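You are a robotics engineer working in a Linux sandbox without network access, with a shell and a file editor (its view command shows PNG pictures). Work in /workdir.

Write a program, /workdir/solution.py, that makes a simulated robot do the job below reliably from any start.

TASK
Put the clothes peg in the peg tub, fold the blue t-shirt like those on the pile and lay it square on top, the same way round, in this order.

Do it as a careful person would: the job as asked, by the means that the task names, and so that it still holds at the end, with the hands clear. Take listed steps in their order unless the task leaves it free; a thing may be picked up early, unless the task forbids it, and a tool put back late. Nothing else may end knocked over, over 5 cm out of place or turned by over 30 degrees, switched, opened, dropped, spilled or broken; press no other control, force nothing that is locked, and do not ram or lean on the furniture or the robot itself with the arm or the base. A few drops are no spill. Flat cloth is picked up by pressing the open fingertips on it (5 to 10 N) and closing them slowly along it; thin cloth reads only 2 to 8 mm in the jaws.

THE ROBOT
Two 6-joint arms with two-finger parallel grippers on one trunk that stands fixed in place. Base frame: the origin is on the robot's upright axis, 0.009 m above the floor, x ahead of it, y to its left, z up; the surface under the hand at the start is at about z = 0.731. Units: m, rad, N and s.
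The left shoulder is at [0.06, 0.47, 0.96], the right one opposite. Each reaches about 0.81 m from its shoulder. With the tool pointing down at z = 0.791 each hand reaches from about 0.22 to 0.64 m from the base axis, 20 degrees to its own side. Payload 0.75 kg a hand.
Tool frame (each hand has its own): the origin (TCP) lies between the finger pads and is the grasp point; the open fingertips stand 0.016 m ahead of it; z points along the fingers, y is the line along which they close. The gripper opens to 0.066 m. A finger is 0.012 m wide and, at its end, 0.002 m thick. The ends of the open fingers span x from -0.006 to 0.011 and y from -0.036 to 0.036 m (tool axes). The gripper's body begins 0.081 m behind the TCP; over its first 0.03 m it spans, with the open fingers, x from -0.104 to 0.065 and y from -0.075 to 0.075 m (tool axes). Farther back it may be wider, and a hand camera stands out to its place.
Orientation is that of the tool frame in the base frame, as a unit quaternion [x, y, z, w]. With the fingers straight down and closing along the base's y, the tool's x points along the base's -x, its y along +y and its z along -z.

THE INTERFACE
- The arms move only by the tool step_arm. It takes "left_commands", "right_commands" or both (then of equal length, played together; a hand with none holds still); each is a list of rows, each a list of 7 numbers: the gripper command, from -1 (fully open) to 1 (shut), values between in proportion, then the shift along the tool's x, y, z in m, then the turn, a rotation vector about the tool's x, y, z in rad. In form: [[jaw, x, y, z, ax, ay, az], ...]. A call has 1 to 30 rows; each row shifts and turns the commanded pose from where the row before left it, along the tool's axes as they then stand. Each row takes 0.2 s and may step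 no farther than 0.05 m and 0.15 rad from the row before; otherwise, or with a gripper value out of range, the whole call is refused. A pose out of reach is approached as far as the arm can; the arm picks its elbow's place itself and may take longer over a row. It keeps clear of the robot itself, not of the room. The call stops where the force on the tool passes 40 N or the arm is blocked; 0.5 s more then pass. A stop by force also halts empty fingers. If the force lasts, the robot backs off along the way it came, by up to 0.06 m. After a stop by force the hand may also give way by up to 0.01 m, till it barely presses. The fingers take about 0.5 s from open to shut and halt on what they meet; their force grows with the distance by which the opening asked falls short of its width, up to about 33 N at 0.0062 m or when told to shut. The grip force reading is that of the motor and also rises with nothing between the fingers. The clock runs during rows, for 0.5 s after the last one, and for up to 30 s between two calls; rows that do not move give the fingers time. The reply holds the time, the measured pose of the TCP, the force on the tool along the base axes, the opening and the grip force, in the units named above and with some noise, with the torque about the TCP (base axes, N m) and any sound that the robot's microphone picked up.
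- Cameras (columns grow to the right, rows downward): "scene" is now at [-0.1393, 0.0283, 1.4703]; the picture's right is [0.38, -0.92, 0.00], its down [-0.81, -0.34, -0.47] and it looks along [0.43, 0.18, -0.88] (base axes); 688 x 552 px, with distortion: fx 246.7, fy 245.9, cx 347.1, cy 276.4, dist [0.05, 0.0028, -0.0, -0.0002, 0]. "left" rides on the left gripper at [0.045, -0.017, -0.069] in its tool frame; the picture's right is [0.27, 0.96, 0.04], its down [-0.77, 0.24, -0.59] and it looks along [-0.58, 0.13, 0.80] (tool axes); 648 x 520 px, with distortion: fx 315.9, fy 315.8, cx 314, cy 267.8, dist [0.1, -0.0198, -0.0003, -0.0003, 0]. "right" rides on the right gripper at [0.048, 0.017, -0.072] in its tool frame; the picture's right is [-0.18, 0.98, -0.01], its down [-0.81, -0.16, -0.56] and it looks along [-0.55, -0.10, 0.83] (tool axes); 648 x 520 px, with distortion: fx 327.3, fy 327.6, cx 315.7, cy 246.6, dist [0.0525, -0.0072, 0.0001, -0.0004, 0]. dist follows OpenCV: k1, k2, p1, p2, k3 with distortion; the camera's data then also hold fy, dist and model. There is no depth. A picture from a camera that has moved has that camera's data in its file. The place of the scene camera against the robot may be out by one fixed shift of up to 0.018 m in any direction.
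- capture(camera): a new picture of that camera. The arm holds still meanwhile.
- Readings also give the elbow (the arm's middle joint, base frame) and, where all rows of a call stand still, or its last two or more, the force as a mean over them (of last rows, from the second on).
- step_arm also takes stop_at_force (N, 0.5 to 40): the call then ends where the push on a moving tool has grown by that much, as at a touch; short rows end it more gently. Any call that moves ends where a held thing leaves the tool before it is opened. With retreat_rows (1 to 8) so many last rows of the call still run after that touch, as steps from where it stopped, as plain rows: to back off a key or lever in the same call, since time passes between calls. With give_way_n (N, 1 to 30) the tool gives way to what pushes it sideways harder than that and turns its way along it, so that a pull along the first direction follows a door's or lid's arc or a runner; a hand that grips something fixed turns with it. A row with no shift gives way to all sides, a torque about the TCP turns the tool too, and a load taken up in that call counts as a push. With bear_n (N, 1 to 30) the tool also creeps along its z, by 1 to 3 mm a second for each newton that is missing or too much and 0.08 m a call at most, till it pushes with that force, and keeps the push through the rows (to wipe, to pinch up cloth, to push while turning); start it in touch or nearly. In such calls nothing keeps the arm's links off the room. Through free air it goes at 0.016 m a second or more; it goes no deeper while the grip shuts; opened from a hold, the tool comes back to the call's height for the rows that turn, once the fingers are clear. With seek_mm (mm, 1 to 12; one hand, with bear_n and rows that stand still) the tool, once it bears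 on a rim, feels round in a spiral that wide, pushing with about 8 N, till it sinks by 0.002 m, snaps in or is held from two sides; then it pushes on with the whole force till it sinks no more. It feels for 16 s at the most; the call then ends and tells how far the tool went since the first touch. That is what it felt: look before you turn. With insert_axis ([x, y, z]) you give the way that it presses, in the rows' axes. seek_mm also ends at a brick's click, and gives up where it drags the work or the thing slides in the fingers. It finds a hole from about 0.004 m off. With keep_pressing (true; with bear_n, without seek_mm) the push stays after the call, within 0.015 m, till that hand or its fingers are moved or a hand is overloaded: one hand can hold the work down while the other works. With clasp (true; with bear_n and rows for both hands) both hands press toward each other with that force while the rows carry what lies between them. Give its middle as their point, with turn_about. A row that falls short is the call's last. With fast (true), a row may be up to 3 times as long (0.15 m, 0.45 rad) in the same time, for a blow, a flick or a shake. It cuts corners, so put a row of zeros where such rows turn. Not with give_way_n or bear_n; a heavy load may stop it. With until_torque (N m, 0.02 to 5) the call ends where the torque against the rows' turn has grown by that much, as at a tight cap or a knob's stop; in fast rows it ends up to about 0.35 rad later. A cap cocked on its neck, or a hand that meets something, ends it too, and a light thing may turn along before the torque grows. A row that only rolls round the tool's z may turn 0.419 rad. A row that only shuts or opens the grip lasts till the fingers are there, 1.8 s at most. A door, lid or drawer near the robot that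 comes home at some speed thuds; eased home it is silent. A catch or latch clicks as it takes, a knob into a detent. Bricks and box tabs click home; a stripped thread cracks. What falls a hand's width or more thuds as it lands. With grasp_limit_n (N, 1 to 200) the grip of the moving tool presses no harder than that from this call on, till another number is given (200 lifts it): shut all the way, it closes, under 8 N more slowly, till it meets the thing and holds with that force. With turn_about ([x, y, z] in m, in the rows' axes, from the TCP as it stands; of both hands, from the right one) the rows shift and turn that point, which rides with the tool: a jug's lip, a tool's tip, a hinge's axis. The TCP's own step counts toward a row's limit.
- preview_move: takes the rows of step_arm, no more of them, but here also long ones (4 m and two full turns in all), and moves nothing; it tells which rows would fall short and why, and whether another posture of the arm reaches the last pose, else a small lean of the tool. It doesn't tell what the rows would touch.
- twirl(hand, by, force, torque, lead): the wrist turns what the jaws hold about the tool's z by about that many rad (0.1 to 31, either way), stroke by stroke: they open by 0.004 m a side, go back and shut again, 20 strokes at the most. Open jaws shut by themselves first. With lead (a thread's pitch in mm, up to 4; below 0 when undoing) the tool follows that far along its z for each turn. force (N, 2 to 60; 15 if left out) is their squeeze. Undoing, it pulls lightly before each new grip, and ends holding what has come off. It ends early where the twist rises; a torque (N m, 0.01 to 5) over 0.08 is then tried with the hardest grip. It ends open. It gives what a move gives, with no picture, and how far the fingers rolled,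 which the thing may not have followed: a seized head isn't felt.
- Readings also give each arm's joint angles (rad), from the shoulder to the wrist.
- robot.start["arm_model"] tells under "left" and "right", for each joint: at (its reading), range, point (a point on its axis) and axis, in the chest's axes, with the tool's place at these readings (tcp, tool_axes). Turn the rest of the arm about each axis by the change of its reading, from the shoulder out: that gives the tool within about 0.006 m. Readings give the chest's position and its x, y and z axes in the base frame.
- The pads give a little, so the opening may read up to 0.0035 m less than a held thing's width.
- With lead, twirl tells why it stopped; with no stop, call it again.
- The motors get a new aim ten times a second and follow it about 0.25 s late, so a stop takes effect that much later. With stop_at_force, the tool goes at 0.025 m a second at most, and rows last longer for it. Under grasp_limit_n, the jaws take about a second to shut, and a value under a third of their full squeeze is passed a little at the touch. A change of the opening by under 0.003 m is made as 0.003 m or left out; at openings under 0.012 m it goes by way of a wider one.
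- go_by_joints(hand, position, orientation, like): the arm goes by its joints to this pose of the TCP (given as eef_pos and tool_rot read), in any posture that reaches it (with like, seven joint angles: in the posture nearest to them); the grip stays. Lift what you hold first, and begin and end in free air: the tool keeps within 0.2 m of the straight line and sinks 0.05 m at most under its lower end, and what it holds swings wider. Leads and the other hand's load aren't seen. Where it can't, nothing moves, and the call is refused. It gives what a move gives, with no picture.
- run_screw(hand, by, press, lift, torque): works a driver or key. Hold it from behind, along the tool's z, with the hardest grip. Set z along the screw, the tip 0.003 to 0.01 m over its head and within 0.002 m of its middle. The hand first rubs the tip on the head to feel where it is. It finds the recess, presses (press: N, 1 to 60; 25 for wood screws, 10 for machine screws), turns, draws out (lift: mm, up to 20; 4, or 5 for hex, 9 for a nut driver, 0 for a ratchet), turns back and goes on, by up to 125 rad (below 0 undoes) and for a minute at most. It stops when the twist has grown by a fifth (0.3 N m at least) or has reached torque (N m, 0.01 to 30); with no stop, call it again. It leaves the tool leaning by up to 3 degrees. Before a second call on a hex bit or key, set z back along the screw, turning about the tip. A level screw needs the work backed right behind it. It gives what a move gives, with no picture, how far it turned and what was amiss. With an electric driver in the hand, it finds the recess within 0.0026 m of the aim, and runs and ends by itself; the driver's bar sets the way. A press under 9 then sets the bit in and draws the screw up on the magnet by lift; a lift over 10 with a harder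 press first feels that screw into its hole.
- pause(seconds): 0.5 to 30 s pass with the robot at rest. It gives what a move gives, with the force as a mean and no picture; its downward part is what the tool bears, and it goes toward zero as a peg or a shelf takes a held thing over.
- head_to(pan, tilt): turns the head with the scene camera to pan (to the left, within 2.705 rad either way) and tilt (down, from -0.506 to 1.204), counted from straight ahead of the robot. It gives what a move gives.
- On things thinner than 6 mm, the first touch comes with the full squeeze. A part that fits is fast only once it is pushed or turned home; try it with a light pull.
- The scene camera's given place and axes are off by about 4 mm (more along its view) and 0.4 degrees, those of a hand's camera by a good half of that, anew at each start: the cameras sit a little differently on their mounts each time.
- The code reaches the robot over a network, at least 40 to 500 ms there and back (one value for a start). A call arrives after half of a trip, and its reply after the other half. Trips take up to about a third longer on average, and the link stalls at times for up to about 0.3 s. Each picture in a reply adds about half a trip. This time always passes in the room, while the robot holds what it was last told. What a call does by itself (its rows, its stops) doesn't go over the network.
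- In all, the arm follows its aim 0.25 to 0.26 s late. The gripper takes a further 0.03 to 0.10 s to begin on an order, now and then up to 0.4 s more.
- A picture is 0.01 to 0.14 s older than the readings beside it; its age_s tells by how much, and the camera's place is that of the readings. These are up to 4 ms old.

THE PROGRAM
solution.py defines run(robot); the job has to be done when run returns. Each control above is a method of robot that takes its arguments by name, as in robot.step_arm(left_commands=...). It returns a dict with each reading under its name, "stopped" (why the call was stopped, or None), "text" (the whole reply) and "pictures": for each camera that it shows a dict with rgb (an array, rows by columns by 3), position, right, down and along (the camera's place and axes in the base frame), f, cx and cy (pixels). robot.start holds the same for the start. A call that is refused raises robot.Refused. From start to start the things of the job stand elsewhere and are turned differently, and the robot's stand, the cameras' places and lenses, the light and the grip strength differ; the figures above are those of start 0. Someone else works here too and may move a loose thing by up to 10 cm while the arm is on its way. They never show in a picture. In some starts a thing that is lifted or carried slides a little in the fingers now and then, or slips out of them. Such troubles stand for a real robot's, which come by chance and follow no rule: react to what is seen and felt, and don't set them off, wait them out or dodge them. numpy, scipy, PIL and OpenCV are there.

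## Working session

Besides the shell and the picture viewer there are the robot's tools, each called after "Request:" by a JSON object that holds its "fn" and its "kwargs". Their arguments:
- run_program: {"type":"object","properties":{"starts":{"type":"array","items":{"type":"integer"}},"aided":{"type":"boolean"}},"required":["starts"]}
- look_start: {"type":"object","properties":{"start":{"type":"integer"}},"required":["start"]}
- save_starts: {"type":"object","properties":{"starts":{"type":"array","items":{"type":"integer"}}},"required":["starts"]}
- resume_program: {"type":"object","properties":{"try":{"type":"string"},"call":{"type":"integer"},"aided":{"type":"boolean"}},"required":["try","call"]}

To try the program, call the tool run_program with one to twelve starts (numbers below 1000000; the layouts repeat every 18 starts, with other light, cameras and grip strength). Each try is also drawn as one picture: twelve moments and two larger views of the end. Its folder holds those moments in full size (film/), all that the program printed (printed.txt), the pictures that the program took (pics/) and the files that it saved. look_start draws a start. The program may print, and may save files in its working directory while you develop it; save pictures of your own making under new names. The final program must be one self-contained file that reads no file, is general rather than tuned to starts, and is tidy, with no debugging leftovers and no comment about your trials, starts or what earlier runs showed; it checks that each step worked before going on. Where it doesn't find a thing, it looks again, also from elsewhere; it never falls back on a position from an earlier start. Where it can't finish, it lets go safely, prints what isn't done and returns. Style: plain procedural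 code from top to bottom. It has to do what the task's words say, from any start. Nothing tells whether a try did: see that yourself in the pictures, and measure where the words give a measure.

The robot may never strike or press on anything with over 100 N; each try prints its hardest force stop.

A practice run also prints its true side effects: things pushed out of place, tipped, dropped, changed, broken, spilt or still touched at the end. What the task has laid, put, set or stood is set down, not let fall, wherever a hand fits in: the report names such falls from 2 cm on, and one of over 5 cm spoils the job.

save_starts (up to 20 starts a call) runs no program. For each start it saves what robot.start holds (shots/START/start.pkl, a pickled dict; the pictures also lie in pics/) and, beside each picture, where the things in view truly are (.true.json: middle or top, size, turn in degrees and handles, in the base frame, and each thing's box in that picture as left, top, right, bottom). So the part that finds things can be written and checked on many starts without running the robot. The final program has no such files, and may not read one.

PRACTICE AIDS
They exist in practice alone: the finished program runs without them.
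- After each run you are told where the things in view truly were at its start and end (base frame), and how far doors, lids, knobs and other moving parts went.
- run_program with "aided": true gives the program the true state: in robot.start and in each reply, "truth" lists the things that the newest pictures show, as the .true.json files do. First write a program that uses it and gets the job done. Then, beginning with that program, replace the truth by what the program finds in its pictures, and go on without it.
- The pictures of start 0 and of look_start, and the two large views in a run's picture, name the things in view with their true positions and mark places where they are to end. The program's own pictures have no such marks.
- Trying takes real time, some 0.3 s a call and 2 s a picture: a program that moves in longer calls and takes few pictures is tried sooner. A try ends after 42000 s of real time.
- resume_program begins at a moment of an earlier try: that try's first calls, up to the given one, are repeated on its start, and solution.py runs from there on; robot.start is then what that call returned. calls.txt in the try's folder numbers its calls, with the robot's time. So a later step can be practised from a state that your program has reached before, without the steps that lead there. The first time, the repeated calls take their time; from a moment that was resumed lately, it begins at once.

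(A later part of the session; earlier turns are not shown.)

View /workdir/dev/t.png

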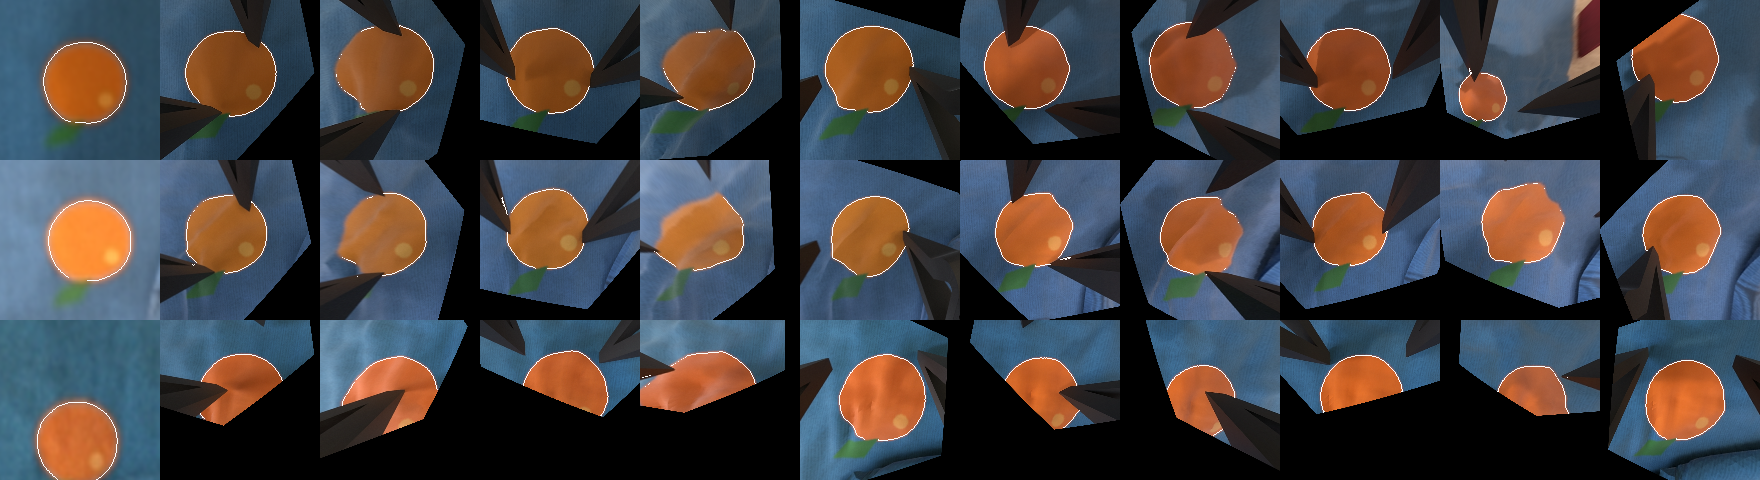

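```bash
cd /workdir && cat dev/lib3.py
```

```text
import numpy as np, cv2, time, pickle, os
START = int(os.getcwd().split('start')[-1])
from scipy.spatial.transform import Rotation as Rot

HANDS = ('left', 'right')
S = {'log': []}
SH = {'left': np.array([0.06, 0.47, 0.96]), 'right': np.array([0.06, -0.47, 0.96])}
V = lambda *a: np.array(a, float)
UP = V(0, 0, 1)
UPPER, CRANK, FORE, TOOL = np.hypot(0.0595, 0.3), np.arctan2(0.0595, 0.3), 0.3, 0.1997
TIP = 0.016
FRICTION = V(0.004, 0.010, 0.010)
DOWN = Rot.from_quat([0, 1, 0, 0])
rad = np.radians

def log(*a):
    with open('log.txt', 'a') as f:
        print(*a, file=f)

def thing(name, r=None):
    return [t for t in (r or S['robot'].start)['truth'] if t['name'] == name][-1]

def jaw_of(w):
    return float(np.clip(1 - 2 * w / 0.066, -1, 1))

def pose(h):
    """fingertip middle and tool rotation"""
    r = S['r']; R = Rot.from_quat(r[h + '_tool_rot'])
    return np.array(r[h + '_eef_pos']) + R.apply([0, 0, TIP]), R

def arm_angles(h, p, R):
    w = p - R.apply([0, 0, TOOL + TIP]) - SH[h]; d = np.linalg.norm(w)
    a = np.arccos(np.clip((UPPER**2 + d * d - FORE**2) / (2 * UPPER * d), -1, 1))
    b = np.arccos(np.clip((UPPER**2 + FORE**2 - d * d) / (2 * UPPER * FORE), -1, 1))
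    return V(np.arctan2(w[1], w[0]), np.arctan2(np.hypot(w[0], w[1]), w[2]) - a, np.pi - b)

def stretch(h, p, R):
    return np.linalg.norm(p - R.apply([0, 0, TOOL + TIP]) - SH[h])

def command_for(h, p, R, slack, push=0.0):
    q = arm_angles(h, p, R)
    out, side = V(np.cos(q[0]), np.sin(q[0]), 0), V(-np.sin(q[0]), np.cos(q[0]), 0)
    re, rw = UPPER * np.sin(q[1]), FORE * np.sin(q[1] + q[2])
    elbow = SH[h] + re * out + UPPER * np.cos(q[1]) * UP
    wrist = p - R.apply([0, 0, TOOL + TIP])
    dq = FRICTION * slack - V(0, 0.048 * re + 0.04 * rw, 0.048 * rw)
    turns = [(wrist, np.cross(p - wrist, -push * UP) / 100),
             (elbow, side * (dq[2] + push * ((p - elbow) @ out) / 227)),
             (SH[h], side * (dq[1] + push * ((p - SH[h]) @ out) / 265) + UP * dq[0])]
    p = p - R.apply([0, 0, TIP])
    for pivot, turn in turns:
        T = Rot.from_rotvec(turn); p = pivot + T.apply(p - pivot); R = T * R
    return p, R

def bearing(h, p):
    return np.degrees(np.arctan2(p[1] - SH[h][1], p[0] - SH[h][0]))

def least_lean(h, p, lean_dir=None, most=0.585):
    d = bearing(h, p) if lean_dir is None else lean_dir
    for lean in range(0, 90):
        if stretch(h, p, down(0, lean, d)) < most:
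            return lean
    log('    ! cannot reach', h, p)
    return 75

def reach(h, p, yaw=None, lean=0):
    b = bearing(h, p)
    return down(b if yaw is None else yaw, max(lean, least_lean(h, p)), b)

def low(R, w):
    """height of the fingertips' middle over the surface that their lowest corner touches"""
    return -min(R.apply([x, y, 0])[2] for x in (-0.006, 0.011) for y in (-w / 2 - 0.002, w / 2 + 0.002))

def trim(hs, gain=1.0, rgain=0.3):
    for h in hs:
        p, R = pose(h); a, A = S['aim'][h]; c, C = S['cmd'][h]
        S['cmd'][h] = (c + gain * (p - a), Rot.from_rotvec((R * A.inv()).as_rotvec() * rgain) * C)

def press(force=7.0, **at):
    """at: hand -> surface point; hands hover above it already"""
    hs = list(at)
    tgt = {h: at[h] + UP * low(S['aim'][h][1], S['open'][h]) for h in hs}
    trim(hs)
    for h in hs: S['push'][h] = force
    move('touch', quiet=True, n=3, **{h: [(tgt[h] + UP * 0.003,)] for h in hs})
    for i in range(7):
        todo = {h: [(S['aim'][h][0] - UP * 0.003,)] for h in hs if S['r'][h + '_ft_force'][2] < force * 0.8}
        if not todo: break
        move('feel', quiet=True, **todo)
    show('press%d' % i, hs)

def unpress():
    S['push'] = {h: 0.0 for h in HANDS}

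def init(robot, state=None):
    S['robot'] = robot; S['r'] = robot.start; S['t0'] = time.time()
    if state:
        S.update(pickle.loads(state)); return
    S['aim'] = {h: pose(h) for h in HANDS}
    S['slack'] = {h: np.zeros(3) for h in HANDS}
    S['cmd'] = {h: (command_for(h, *pose(h), 0)[0], DOWN) for h in HANDS}
    S['open'] = {h: 0.066 for h in HANDS}
    unpress()

def down(yaw=0.0, lean=0.0, lean_dir=0.0):
    """degrees; yaw 0 closes along y; the fingers point toward lean_dir"""
    yaw, lean, lean_dir = rad([yaw, lean, lean_dir])
    return Rot.from_rotvec(V(np.sin(lean_dir), -np.cos(lean_dir), 0) * lean) * Rot.from_euler('z', yaw) * DOWN

def show(tag, hs):
    r = S['r']
    for h in hs:
        p, R = pose(h); c, C = S['aim'][h]
        log('%3d %-7s t%5.1f %s' % (S.get('calls', 0), tag, r['time_s'], h[0]), np.round(p * 1000).astype(int), 'e', np.round((p - c) * 1000).astype(int), '%.1f' % np.degrees((R * C.inv()).magnitude()), 'Fz', r[h + '_ft_force'][2], 'w %.1f' % (1000 * r[h + '_gripper_width']), 's%.3f' % stretch(h, c, C))
    for l in r['text'].split('\n'):
        if not l.startswith(('left_', 'right_', 'chest', 'head', 'time_s', 'left joints', 'right joints', 'stops so far')): log('    !', l)

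def count():
    S['calls'] = S.get('calls', 0) + 1
    S['log'].append((S['calls'], pickle.dumps({k: v for k, v in S.items() if k not in ('log', 'robot', 'r', 't0')})))
    pickle.dump(dict(S['log']), open('state.pkl', 'wb'))

def move(tag='move', step=0.04, n=1, kw={}, quiet=False, **paths):
    """paths: hand -> list of (tip, R, opening); None keeps"""
    rows = {h: [] for h in paths}
    for k in range(len(next(iter(paths.values())))):
        legs = {}
        m = n
        for h in paths:
            p, R, w = (list(paths[h][k]) + [None, None])[:3]
            p0, R0 = S['aim'][h]
            p = p0 if p is None else np.array(p, float); R = R0 if R is None else R; w = S['open'][h] if w is None else w
            rv = (R0.inv() * R).as_rotvec()
            legs[h] = (p0, R0, p - p0, rv, S['open'][h], w)
            m = int(max(m, np.ceil(np.linalg.norm(p - p0) / step), np.ceil(np.linalg.norm(rv) / 0.125)))
            S['open'][h] = w
        for i in range(1, m + 1):
            new = {}
            parts = 1
            for h, (p0, R0, d, rv, w0, w) in legs.items():
                aim = (p0 + d * i / m, R0 * Rot.from_rotvec(rv * i / m))
                S['slack'][h] = np.clip(S['slack'][h] + (arm_angles(h, *aim) - arm_angles(h, *S['aim'][h])) / 0.008, -1, 1)
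                S['aim'][h] = aim
                new[h] = command_for(h, *aim, S['slack'][h], S['push'][h])
                c, C = S['cmd'][h]
                parts = int(max(parts, np.ceil(np.linalg.norm(new[h][0] - c) / 0.0495), np.ceil((C.inv() * new[h][1]).magnitude() / 0.149)))
            for h, (p0, R0, d, rv, w0, w) in legs.items():
                c, C = S['cmd'][h]; turn = (C.inv() * new[h][1]).as_rotvec() / parts
                for j in range(parts):
                    shift = (C * Rot.from_rotvec(turn * j)).inv().apply((new[h][0] - c) / parts)
                    rows[h].append([jaw_of(w0 + (w - w0) * i / m)] + shift.tolist() + turn.tolist())
                S['cmd'][h] = new[h]
    N = len(next(iter(rows.values())))
    for i in range(0, N, 30):
        S['r'] = S['robot'].step_arm(**{h + '_commands': rows[h][i:i + 30] for h in rows}, **kw)
        count()
        if S['r']['stopped'] or 'out of reach' in S['r']['text']:
            show(tag + '*', paths)
            for h in paths:
                p, R = S['aim'][h] = pose(h)
                S['cmd'][h] = (p - R.apply([0, 0, TIP]), R) if 'now the measured' in S['r']['text'] else command_for(h, p, R, S['slack'][h], S['push'][h])
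            return False
    if not quiet: show(tag, paths)
    return True

def snap(*cams):
    for c in cams:
        r = S['robot'].capture(camera=c); count()
    return r

def head(pan=0.0, tilt=0.95):
    S['r'] = S['robot'].head_to(pan=pan, tilt=tilt); count()

def shirt_log(r):
    t = [t for t in r['truth'] if t['name'] == 'blue t-shirt']
    if t:
        t = t[0]; mm = lambda a: np.round(np.array(a) * 1000).astype(int).tolist()
        log('   shirt c', mm(t['centre']), 'own', mm(t['own_corners']), 'neck', mm(t['neck']), 'top', t['top_z'], 'open', t['lies_open'], 'corners', mm(t['corners']))
        return t

def reachable(h, p, R):
    return stretch(h, p, R) < 0.592 and arm_angles(h, p, R)[1] - CRANK < 1.185

def fit(h, p, R):
    b = rad(bearing(h, p)); ax = V(np.sin(b), -np.cos(b), 0)
    for a in np.arange(0, 1.4, 0.01):
        Q = Rot.from_rotvec(ax * a) * R
        if reachable(h, p, Q): return Q
    log('    ! cannot fit', h, p)
    return R

BODY = np.array([[x, y, -z - TIP] for x in (-0.03, 0.065) for y in (-0.075, 0.075) for z in (0.081, 0.12)] + [[-0.104, y, -z - TIP] for y in (-.03, .03) for z in (0.081, 0.12)])
def stand_gap(p, R):
    b = p + R.apply(BODY)
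    return np.maximum(b[:, 0] - 0.17, b[:, 2] - 0.835).min()

def wrist_bend(h, p, R):
    q = arm_angles(h, p, R); a = q[1] + q[2]
    return np.degrees(np.arccos(np.clip(V(np.sin(a) * np.cos(q[0]), np.sin(a) * np.sin(q[0]), np.cos(a)) @ R.apply(UP), -1, 1)))

def pinch_pose(h, p, yaw, lean=0.0, most=50):
    best = None
    for dy in range(-60, 61, 5):
        for l in range(-35, most + 1, 5):
            c = abs(dy) + 0.3 * abs(l - lean) + max(0, abs(l) - 40)
            if best and c >= best[0]: continue
            R = down(yaw + dy, l, yaw + dy)
            if reachable(h, p, R) and stand_gap(p, R) > 0.02 and wrist_bend(h, p, R) > 14:
                best = (c, R, yaw + dy, l)
    log('   pose', h, np.round(p, 3), best and best[2:])
    return best[1] if best else fit(h, p, down(yaw))

def grab(w=0.045, force=8.0, high=0.07, **at):
    """at: hand -> (point, R)"""
    move('over', quiet=True, **{h: [(p + UP * high, fit(h, p + UP * high, R), w), (p + UP * 0.035, fit(h, p + UP * .035, R))] for h, (p, R) in at.items()})
    for k in range(4):
        m0 = {h: np.array(S['r'][h + '_moment']) for h in at}
        press(force + 1.5 * k, **{h: at[h][0] for h in at})
        for h in at: log('      moment', h[0], np.round(S['aim'][h][1].inv().apply(S['r'][h + '_moment'] - m0[h]), 2), S['r'][h + '_ft_force'])
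        if S.get('handpics'): snap(*at)
        move('close', **{h: [(None, None, 0)] for h in at})
        at = {h: at[h] for h in at if S['r'][h + '_gripper_width'] < 0.001}
        if not at: break
        for h in at: S['push'][h] = 0
        move('again', quiet=True, **{h: [(p + UP * 0.035, fit(h, p + UP * .035, R)), (None, None, w)] for h, (p, R) in at.items()})
    unpress()
    if at: raise RuntimeError('no grip')

def carry(tag, step=0.03, **paths):
    return move(tag, step=step, **{h: [(p, fit(h, p, R)) for p, R in paths[h]] for h in paths})

def let_go(hs, w=0.03, away=None):
    move('letgo', quiet=True, **{h: [(None, None, w), (S['aim'][h][0] + UP * 0.07 + (away[h] if away else 0), fit(h, S['aim'][h][0] + UP * 0.07 + (away[h] if away else 0), S['aim'][h][1]))] for h in hs})

PARK = {'left': (V(0.36, 0.50, 0.98), down(0)), 'right': (V(0.36, -0.52, 0.98), down(0))}
def park(hs=HANDS):
    move('park', quiet=True, step=0.047, **{h: [(V(*S['aim'][h][0][:2] * 0.75 + PARK[h][0][:2] * 0.25, 0.93), fit(h, V(*S['aim'][h][0][:2] * 0.75 + PARK[h][0][:2] * 0.25, 0.93), S['aim'][h][1])), PARK[h]] for h in hs})

def clear_peg():
    t = thing('clothes peg'); zt = S['zt']; pl = thing('folded yellow t-shirt')['centre']
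    pg = V(*t['centre'][:2], zt + .003); R = down(t['yaw'])
    f = lambda p: (p, fit('right', p, R))
    move('peg', quiet=True, right=[f(pg + UP * .1) + (.04,), f(pg)], left=[PARK['left']] * 2)
    move('pegc', quiet=True, right=[(None, None, 0)])
    q = V(.69, pl[1] - .02, zt + .005)
    move('pegm', quiet=True, right=[f(pg + UP * .08), f(q + UP * .08), f(q), (None, None, .04), f(q + UP * .08)])

def most_y(h, x, z=0.76):
    return SH[h][1] - np.sign(SH[h][1]) * np.sqrt(0.735**2 - (x - .06)**2)

def turn(v, deg):
    return Rot.from_euler('z', deg, degrees=True).apply(v)

def unit(v):
    return v / np.linalg.norm(v)
```

```bash
cd /workdir && cat dev/planB.py && cat dev/mk.py dev/lg.sh dev/view.py dev/ov.py && ls dev runs | head -100
```

```text
def run(robot):
    init(robot); head()
    try:
        job()
    except RuntimeError as e:
        log('FAILED', e)
    head(2.5, 0); snap('scene')

def push_pile(c, u, side, dist):
    """side +1: push toward the pile's left"""
    v = np.cross(UP, u) * side; yaw = np.degrees(np.arctan2(v[1], v[0])); R = down(yaw, 25, yaw)
    p = c - v * (0.0945 + 0.035) + UP * 0.013; q = c + v * (dist - 0.0945 - 0.004) + UP * 0.013
    move('push0', quiet=True, right=[(p + UP * 0.14, R, 0.066), (p + UP * 0.03,)])
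    trim(['right'])
    move('push', step=0.02, right=[(p,), (q,)])
    move('push2', quiet=True, right=[(q - v * 0.025,), (q - v * 0.03 + UP * 0.12,)])

def job():
    k = START // 18
    zt = S['zt'] = thing('clothes peg')['foot_top_z'][0]
    clear_peg()
    flat = lambda p: V(p[0], p[1], zt)
    t = thing('blue t-shirt')
    c = np.array(t['own_corners']); hem = flat((c[0] + c[1]) / 2)
    u = unit(flat(t['neck']) - hem); v = np.cross(u, UP)
    P = lambda a, b: hem + u * a + v * b
    s = 0.04
    while np.linalg.norm((P(s, -0.095) - SH['right'])[:2]) > 0.695: s += 0.005
    a, b = P(0.405, -0.095), P(s, -0.095); log('from hem', s)
    A, B = pinch_pose('left', a, 0), pinch_pose('right', b, 0, most=35) * Rot.from_euler('z', np.pi)
    move('roll', quiet=True, right=[(V(.5, -.25, .92), down(100))])
    grab(left=(a, A), right=(b, B))
    L = np.linalg.norm(a - b) / 2 + 0.002; m = (a + b) / 2; ang = np.degrees(np.arctan2(-u[1], -u[0]))
    def line(tag, pts, step=0.035):
        return carry(tag, step=step, left=[(V(x, y, zt + z) - turn(V(L, 0, 0), g), down(g)) for x, y, z, g in pts], right=[(V(x, y, zt + z) + turn(V(L, 0, 0), g), down(g + 180)) for x, y, z, g in pts])
    X = 0.21 + s + L; Y = 0.165
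    carry('up', left=[(a + UP * .04, A)], right=[(b + UP * .04, B)])
    line('lift', [(m[0], m[1] - .02, 0.2, ang), (0.44, -0.04, 0.39, 0), (0.44, -0.03, 0.40, -30), (0.44, 0.0, 0.40, -60), (0.44, 0.0, 0.40, -90)])
    shirt_log(snap('scene'))
    line('turn', [(0.44, 0.02, 0.40, -120), (X, 0.08, 0.40, -150), (X, Y, 0.38, -180)])
    h = [0.18, 0.16, 0.14, 0.16][k % 4]; back = [0.2, 0.2, 0.2, 0.23][k % 4]
    line('lay1', [(X, Y - .02, 0.33, -180), (X, Y - back + .03, h + 0.01, -180), (X, Y - back, h, -180)], 0.025)
    shirt_log(snap('scene'))
    line('lay2', [(X, Y - 0.11, h * .9, -180), (X, Y - 0.04, 0.07, -180), (X, Y, 0.02, -180)], 0.025)
    let_go(HANDS)
    carry('off', left=[(V(.5, .25, .92), down(-90))], right=[(V(.33, -.1, .92), down(0))])
    park()
    t = shirt_log(snap('scene'))
    pl = thing('folded white t-shirt'); pu = turn(V(1, 0, 0), pl['yaw'] + 90); pc = flat(pl['centre'])
    dist = -0.19 - pc[1]
    push_pile(pc, pu, 1, dist)
    r = snap('scene'); pl = thing('folded yellow t-shirt', r); log('pile', pl['centre'], pl['yaw'], thing('folded white t-shirt', r)['centre'])
    pd = pl['yaw'] + 90; pu = turn(V(1, 0, 0), pd); pv = np.cross(UP, pu); pc = flat(pl['centre']) + UP * 0.041
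    n = flat(t['neck']); m = n - V(0.213, 0, 0); m[1] = Y - 0.085
    a, b = m + V(0, 0.066, 0), m - V(0, 0.066, 0)
    grab(left=(a, down(-90, 30, -90)), right=(b, down(90, 30, 90)), w=0.055)
    def pair(tag, pts, step=0.03):
        return carry(tag, step=step, left=[(p + turn(V(0, w, 0), g), down(g - 90, l, g - 90)) for p, g, w, l in pts], right=[(p - turn(V(0, w, 0), g), down(g + 90, l, g + 90)) for p, g, w, l in pts])
    W = 0.066 + [0.010, 0.010, 0.006, 0.014][k % 4]; l = [30, 55, 55, 45][k % 4]
    pair('half', [(m + UP * 0.04, 0, W, 30), (m + UP * 0.15, 0, W, l), (m + UP * 0.30, 0, W, l)])
    shirt_log(snap('scene'))
    pair('over', [(pc + pu * 0.11 + UP * 0.26, pd, W, l)])
    pair('down', [(pc + pu * s + UP * z, pd, W, ll) for s, z, ll in [(0.10, 0.225, l), (0.05, 0.19, l), (-0.02, 0.135, l), (-0.075, 0.07, 40), (-0.105, 0.025, 35)]], 0.02)
    shirt_log(snap('scene'))
    let_go(HANDS); park()
    r = snap('scene'); shirt_log(r)
    pl = thing('folded white t-shirt', r)
    push_pile(flat(pl['centre']), turn(V(1, 0, 0), pl['yaw'] + 90), -1, dist)
    park(['right'])
    shirt_log(snap('scene'))
"""mk.py PLAN [RUN CALL]: lib3 + plan (+ embedded state) -> solution.py"""
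import sys,pickle
s=open('dev/lib3.py').read()
st=pickle.load(open(sys.argv[2]+'/state.pkl','rb'))[int(sys.argv[3])] if len(sys.argv)>2 else None
open('solution.py','w').write(s+'\nSTATE=%r\n'%st+open(sys.argv[1]).read())
#!/bin/bash
# lg.sh RUNPREFIX [pattern] [max]
for d in runs/$1*; do echo "== $d"; grep -E "${2:-close|!|FAIL|pile}" $d/log.txt | cut -c1-${WD:-130} | head -${3:-10}; done
"""usage: view.py RUNDIR [names...]  -> dev/t.png ; scene pics are drawn top-down (x up, y left), hand pics as they are"""
import sys, json, glob, os, numpy as np, cv2
sys.path.insert(0,'/workdir/dev')
from ov import ortho, project
def load(path):
    d=json.load(open(path[:-4]+'.json'))
    d={k:(np.array(v) if isinstance(v,list) else v) for k,v in d.items()}
    d['rgb']=cv2.imread(path)[...,::-1].copy()
    return d
def tile(path,W,raw=False,z=float(os.environ.get("Z",0.738)),box=(0.15,0.75,-0.52,0.43)):
    p=load(path); H=int(W*(box[1]-box[0])/(box[3]-box[2]))
    if 'scene' in path and not raw:
        res=(box[3]-box[2])/W
        im=ortho(p,z,box[0],box[1],box[2],box[3],res)
        im=cv2.resize(im,(W,H))
        for x in np.arange(0.2,0.8,0.1):
            for y in np.arange(-0.6,0.61,0.1):
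                cv2.circle(im,(int(round((box[3]-y)/res)),int(round((box[1]-x)/res))),2 if abs(y)<1e-6 else 1,(255,255,255) if abs(x-0.4)>1e-6 else (255,0,0),-1)
    elif 'scene' in path:
        uv=project(p,np.array([[0.42,-0.03,0.82]]))[0]
        w=290;h=int(w*H/W); M=np.array([[W/w,0,W/2-uv[0]*W/w],[0,W/w,H/2-uv[1]*W/w]])
        im=cv2.warpAffine(p['rgb'],M,(W,H),flags=cv2.INTER_CUBIC)
    else:
        im=np.zeros((H,W,3),np.uint8); w=int(H*648/520); im[:,:min(w,W)]=cv2.resize(p['rgb'][::-1,::-1],(w,H),interpolation=cv2.INTER_AREA)[:,:W]
    cv2.putText(im,path.split('/')[-3][-9:]+' '+os.path.basename(path)[:-4],(4,14),0,0.45,(255,255,255),1)
    return im
def grid(ims,cols,out='/workdir/dev/t.png'):
    while len(ims)%cols: ims.append(np.zeros_like(ims[0]))
    cv2.imwrite(out,np.vstack([np.hstack(ims[i:i+cols]) for i in range(0,len(ims),cols)])[...,::-1])
if __name__=='__main__':
    a=sys.argv[1:]; W=int(os.environ.get('W',520)); cols=int(os.environ.get('C',3))
    box=eval(os.environ.get('B','(0.15,0.75,-0.52,0.43)'))
    ims=[]; run=None
    for i,x in enumerate(a):
        if os.path.isdir(x):
            run=x
            if i+1==len(a) or os.path.isdir(a[i+1]):
                ims+=[tile(f,W,bool(os.environ.get('RAW')),box=box) for f in sorted(glob.glob(run+'/pics/*_'+os.environ.get('K','*')+'.png')) if '000_' not in f and json.load(open(f[:-4]+'.json'))['along'][2]<-0.2]
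        elif x.startswith('-'):
            ims.append(tile(sorted(glob.glob(run+'/pics/*_scene.png'))[int(x)],W,box=box))
        else:
            ims.append(tile(glob.glob(run+'/pics/%03d_*.png'%int(x.rstrip('r')))[0],W,x.endswith('r'),box=box))
    grid(ims,cols)
import pickle, json, numpy as np, cv2, sys
def project(pic, P):
    P=np.asarray(P,float)-pic['position']
    x=P@pic['right']; y=P@pic['down']; z=P@pic['along']
    z=np.maximum(z,1e-6)
    x=x/z;y=y/z
    k1,k2,p1,p2,k3=pic['dist']
    r2=x*x+y*y
    r2c=np.minimum(r2,4)
    g=1+k1*r2c+k2*r2c**2
    xd=x*g+2*p1*x*y+p2*(r2+2*x*x); yd=y*g+p1*(r2+2*y*y)+2*p2*x*y
    return np.stack([xd*pic['f']+pic['cx'], yd*pic['fy']+pic['cy']],-1)
def ortho(pic,z=0.731,x0=0.1,x1=0.8,y0=-0.6,y1=0.6,res=0.002):
    xs=np.arange(x1,x0,-res); ys=np.arange(y1,y0,-res)
    X,Y=np.meshgrid(xs,ys,indexing='ij')
    uv=project(pic,np.stack([X,Y,np.full_like(X,z)],-1)).astype(np.float32)
    return cv2.remap(pic['rgb'],uv[...,0],uv[...,1],cv2.INTER_CUBIC)
if __name__=='__main__':
    ims=[]
    for s in range(20):
        d=pickle.load(open(f'shots/{s}/start.pkl','rb'))
        t=json.load(open(f'shots/{s}/pics/000_scene.true.json'))
        print('---',s,d['left_eef_pos'],d['right_eef_pos'],d['pictures']['scene']['position'], d['text'].split('\n')[-1], d['arm_model']['left']['point'][1])
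        for th in t['things']:
            if any(k in th['name'] for k in['peg','shirt']):
                print('  ',{k:v for k,v in th.items() if k not in('box',)})
            else: print('      ',th['name'],th.get('centre'),th.get('size'))
        im=ortho(d['pictures']['scene'])
        cv2.putText(im,str(s),(5,25),0,0.8,(255,255,255),2)
        ims.append(im)
    for k in range(2):
        g=np.vstack([np.hstack(ims[9*k+3*i:9*k+3*i+3]) for i in range(3)])
        cv2.imwrite(f'dev/ov{k}.png',g[...,::-1])
dev:
dry.py
kin.py
lg.sh
lib0.py
lib1.py
lib2.py
lib3.py
mk.py
ov.py
ov0.png
ov1.png
planB.py
planC.py
planD.py
planH.py
planQ.py
planU.py
sag.py
stiff.py
t.png
view.py

runs:
002_start2
003_start2
004_start2
004_start24
004_start42
004_start6
005_start12
005_start2
005_start6
005_start7
006_start2
006_start6
007_start2
008_start12
008_start2
008_start6
008_start7
009_start12
009_start2
010_start12
011_start12
012_start12
013_start12
013_start20
013_start24
013_start43
014_start12
015_start12
015_start20
015_start42
015_start61
019_start110
019_start111
019_start113
019_start119
019_start121
019_start122
```

```bash
cd /workdir && cat dev/dry.py; W=400 C=4 K=scene python3 dev/view.py runs/015_start61 runs/015_start42; ls runs/015_start61 runs/015_start61/film
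```

```text
"""dry run of solution.py against a kinematic stub to catch syntax/logic errors: dry.py START"""
import sys,os,pickle,json,numpy as np,importlib.util
from scipy.spatial.transform import Rotation as Rot
s=int(sys.argv[1]); d=pickle.load(open(f'/workdir/shots/{s%18}/start.pkl','rb'))
d['truth']=json.load(open(f'/workdir/shots/{s%18}/pics/000_scene.true.json'))['things']
class R:
    start=d
    class Refused(Exception): pass
    def __init__(s): s.r=dict(d); s.r['text']='time_s'
    def step_arm(s,**k):
        s.r=dict(s.r)
        for h in('left','right'):
            rows=k.get(h+'_commands')
            if not rows: continue
            assert len(rows)<=30
            p=np.array(s.r[h+'_eef_pos']); Q=Rot.from_quat(s.r[h+'_tool_rot'])
            for w in rows:
                assert np.linalg.norm(w[1:4])<=.05 and np.linalg.norm(w[4:])<=.15
                p=p+Q.apply(w[1:4]); Q=Q*Rot.from_rotvec(w[4:])
            s.r.update({h+'_eef_pos':p.tolist(),h+'_tool_rot':Q.as_quat().tolist(),h+'_ft_force':[0,0,8 if p[2]<.8 else 0],h+'_gripper_width':max(.004,(1-w[0])*.033)})
            n=len(rows)
        s.r['time_s']+=.2*n+.5
        return s.r
    def capture(s,camera): return d
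    def head_to(s,**k): return s.r
    def pause(s,**k): return s.r
os.makedirs(f'/tmp/dry_start{s}',exist_ok=True); os.chdir(f'/tmp/dry_start{s}'); open('log.txt','w')
sp=importlib.util.spec_from_file_location('sol','/workdir/solution.py'); m=importlib.util.module_from_spec(sp); sp.loader.exec_module(m)
m.run(R()); print(''.join(l for l in open('log.txt') if len(sys.argv)>2 or '!' in l or 'pose' in l))
runs/015_start61:
calls.txt
film
film.png
log.txt
pics
printed.txt
solution.py
state.pkl

runs/015_start61/film:
00_0s.png
01_13s.png
02_32s.png
03_40s.png
04_46s.png
05_54s.png
06_69s.png
07_78s.png
08_86s.png
09_92s.png
10_104s.png
11_107s.png
```

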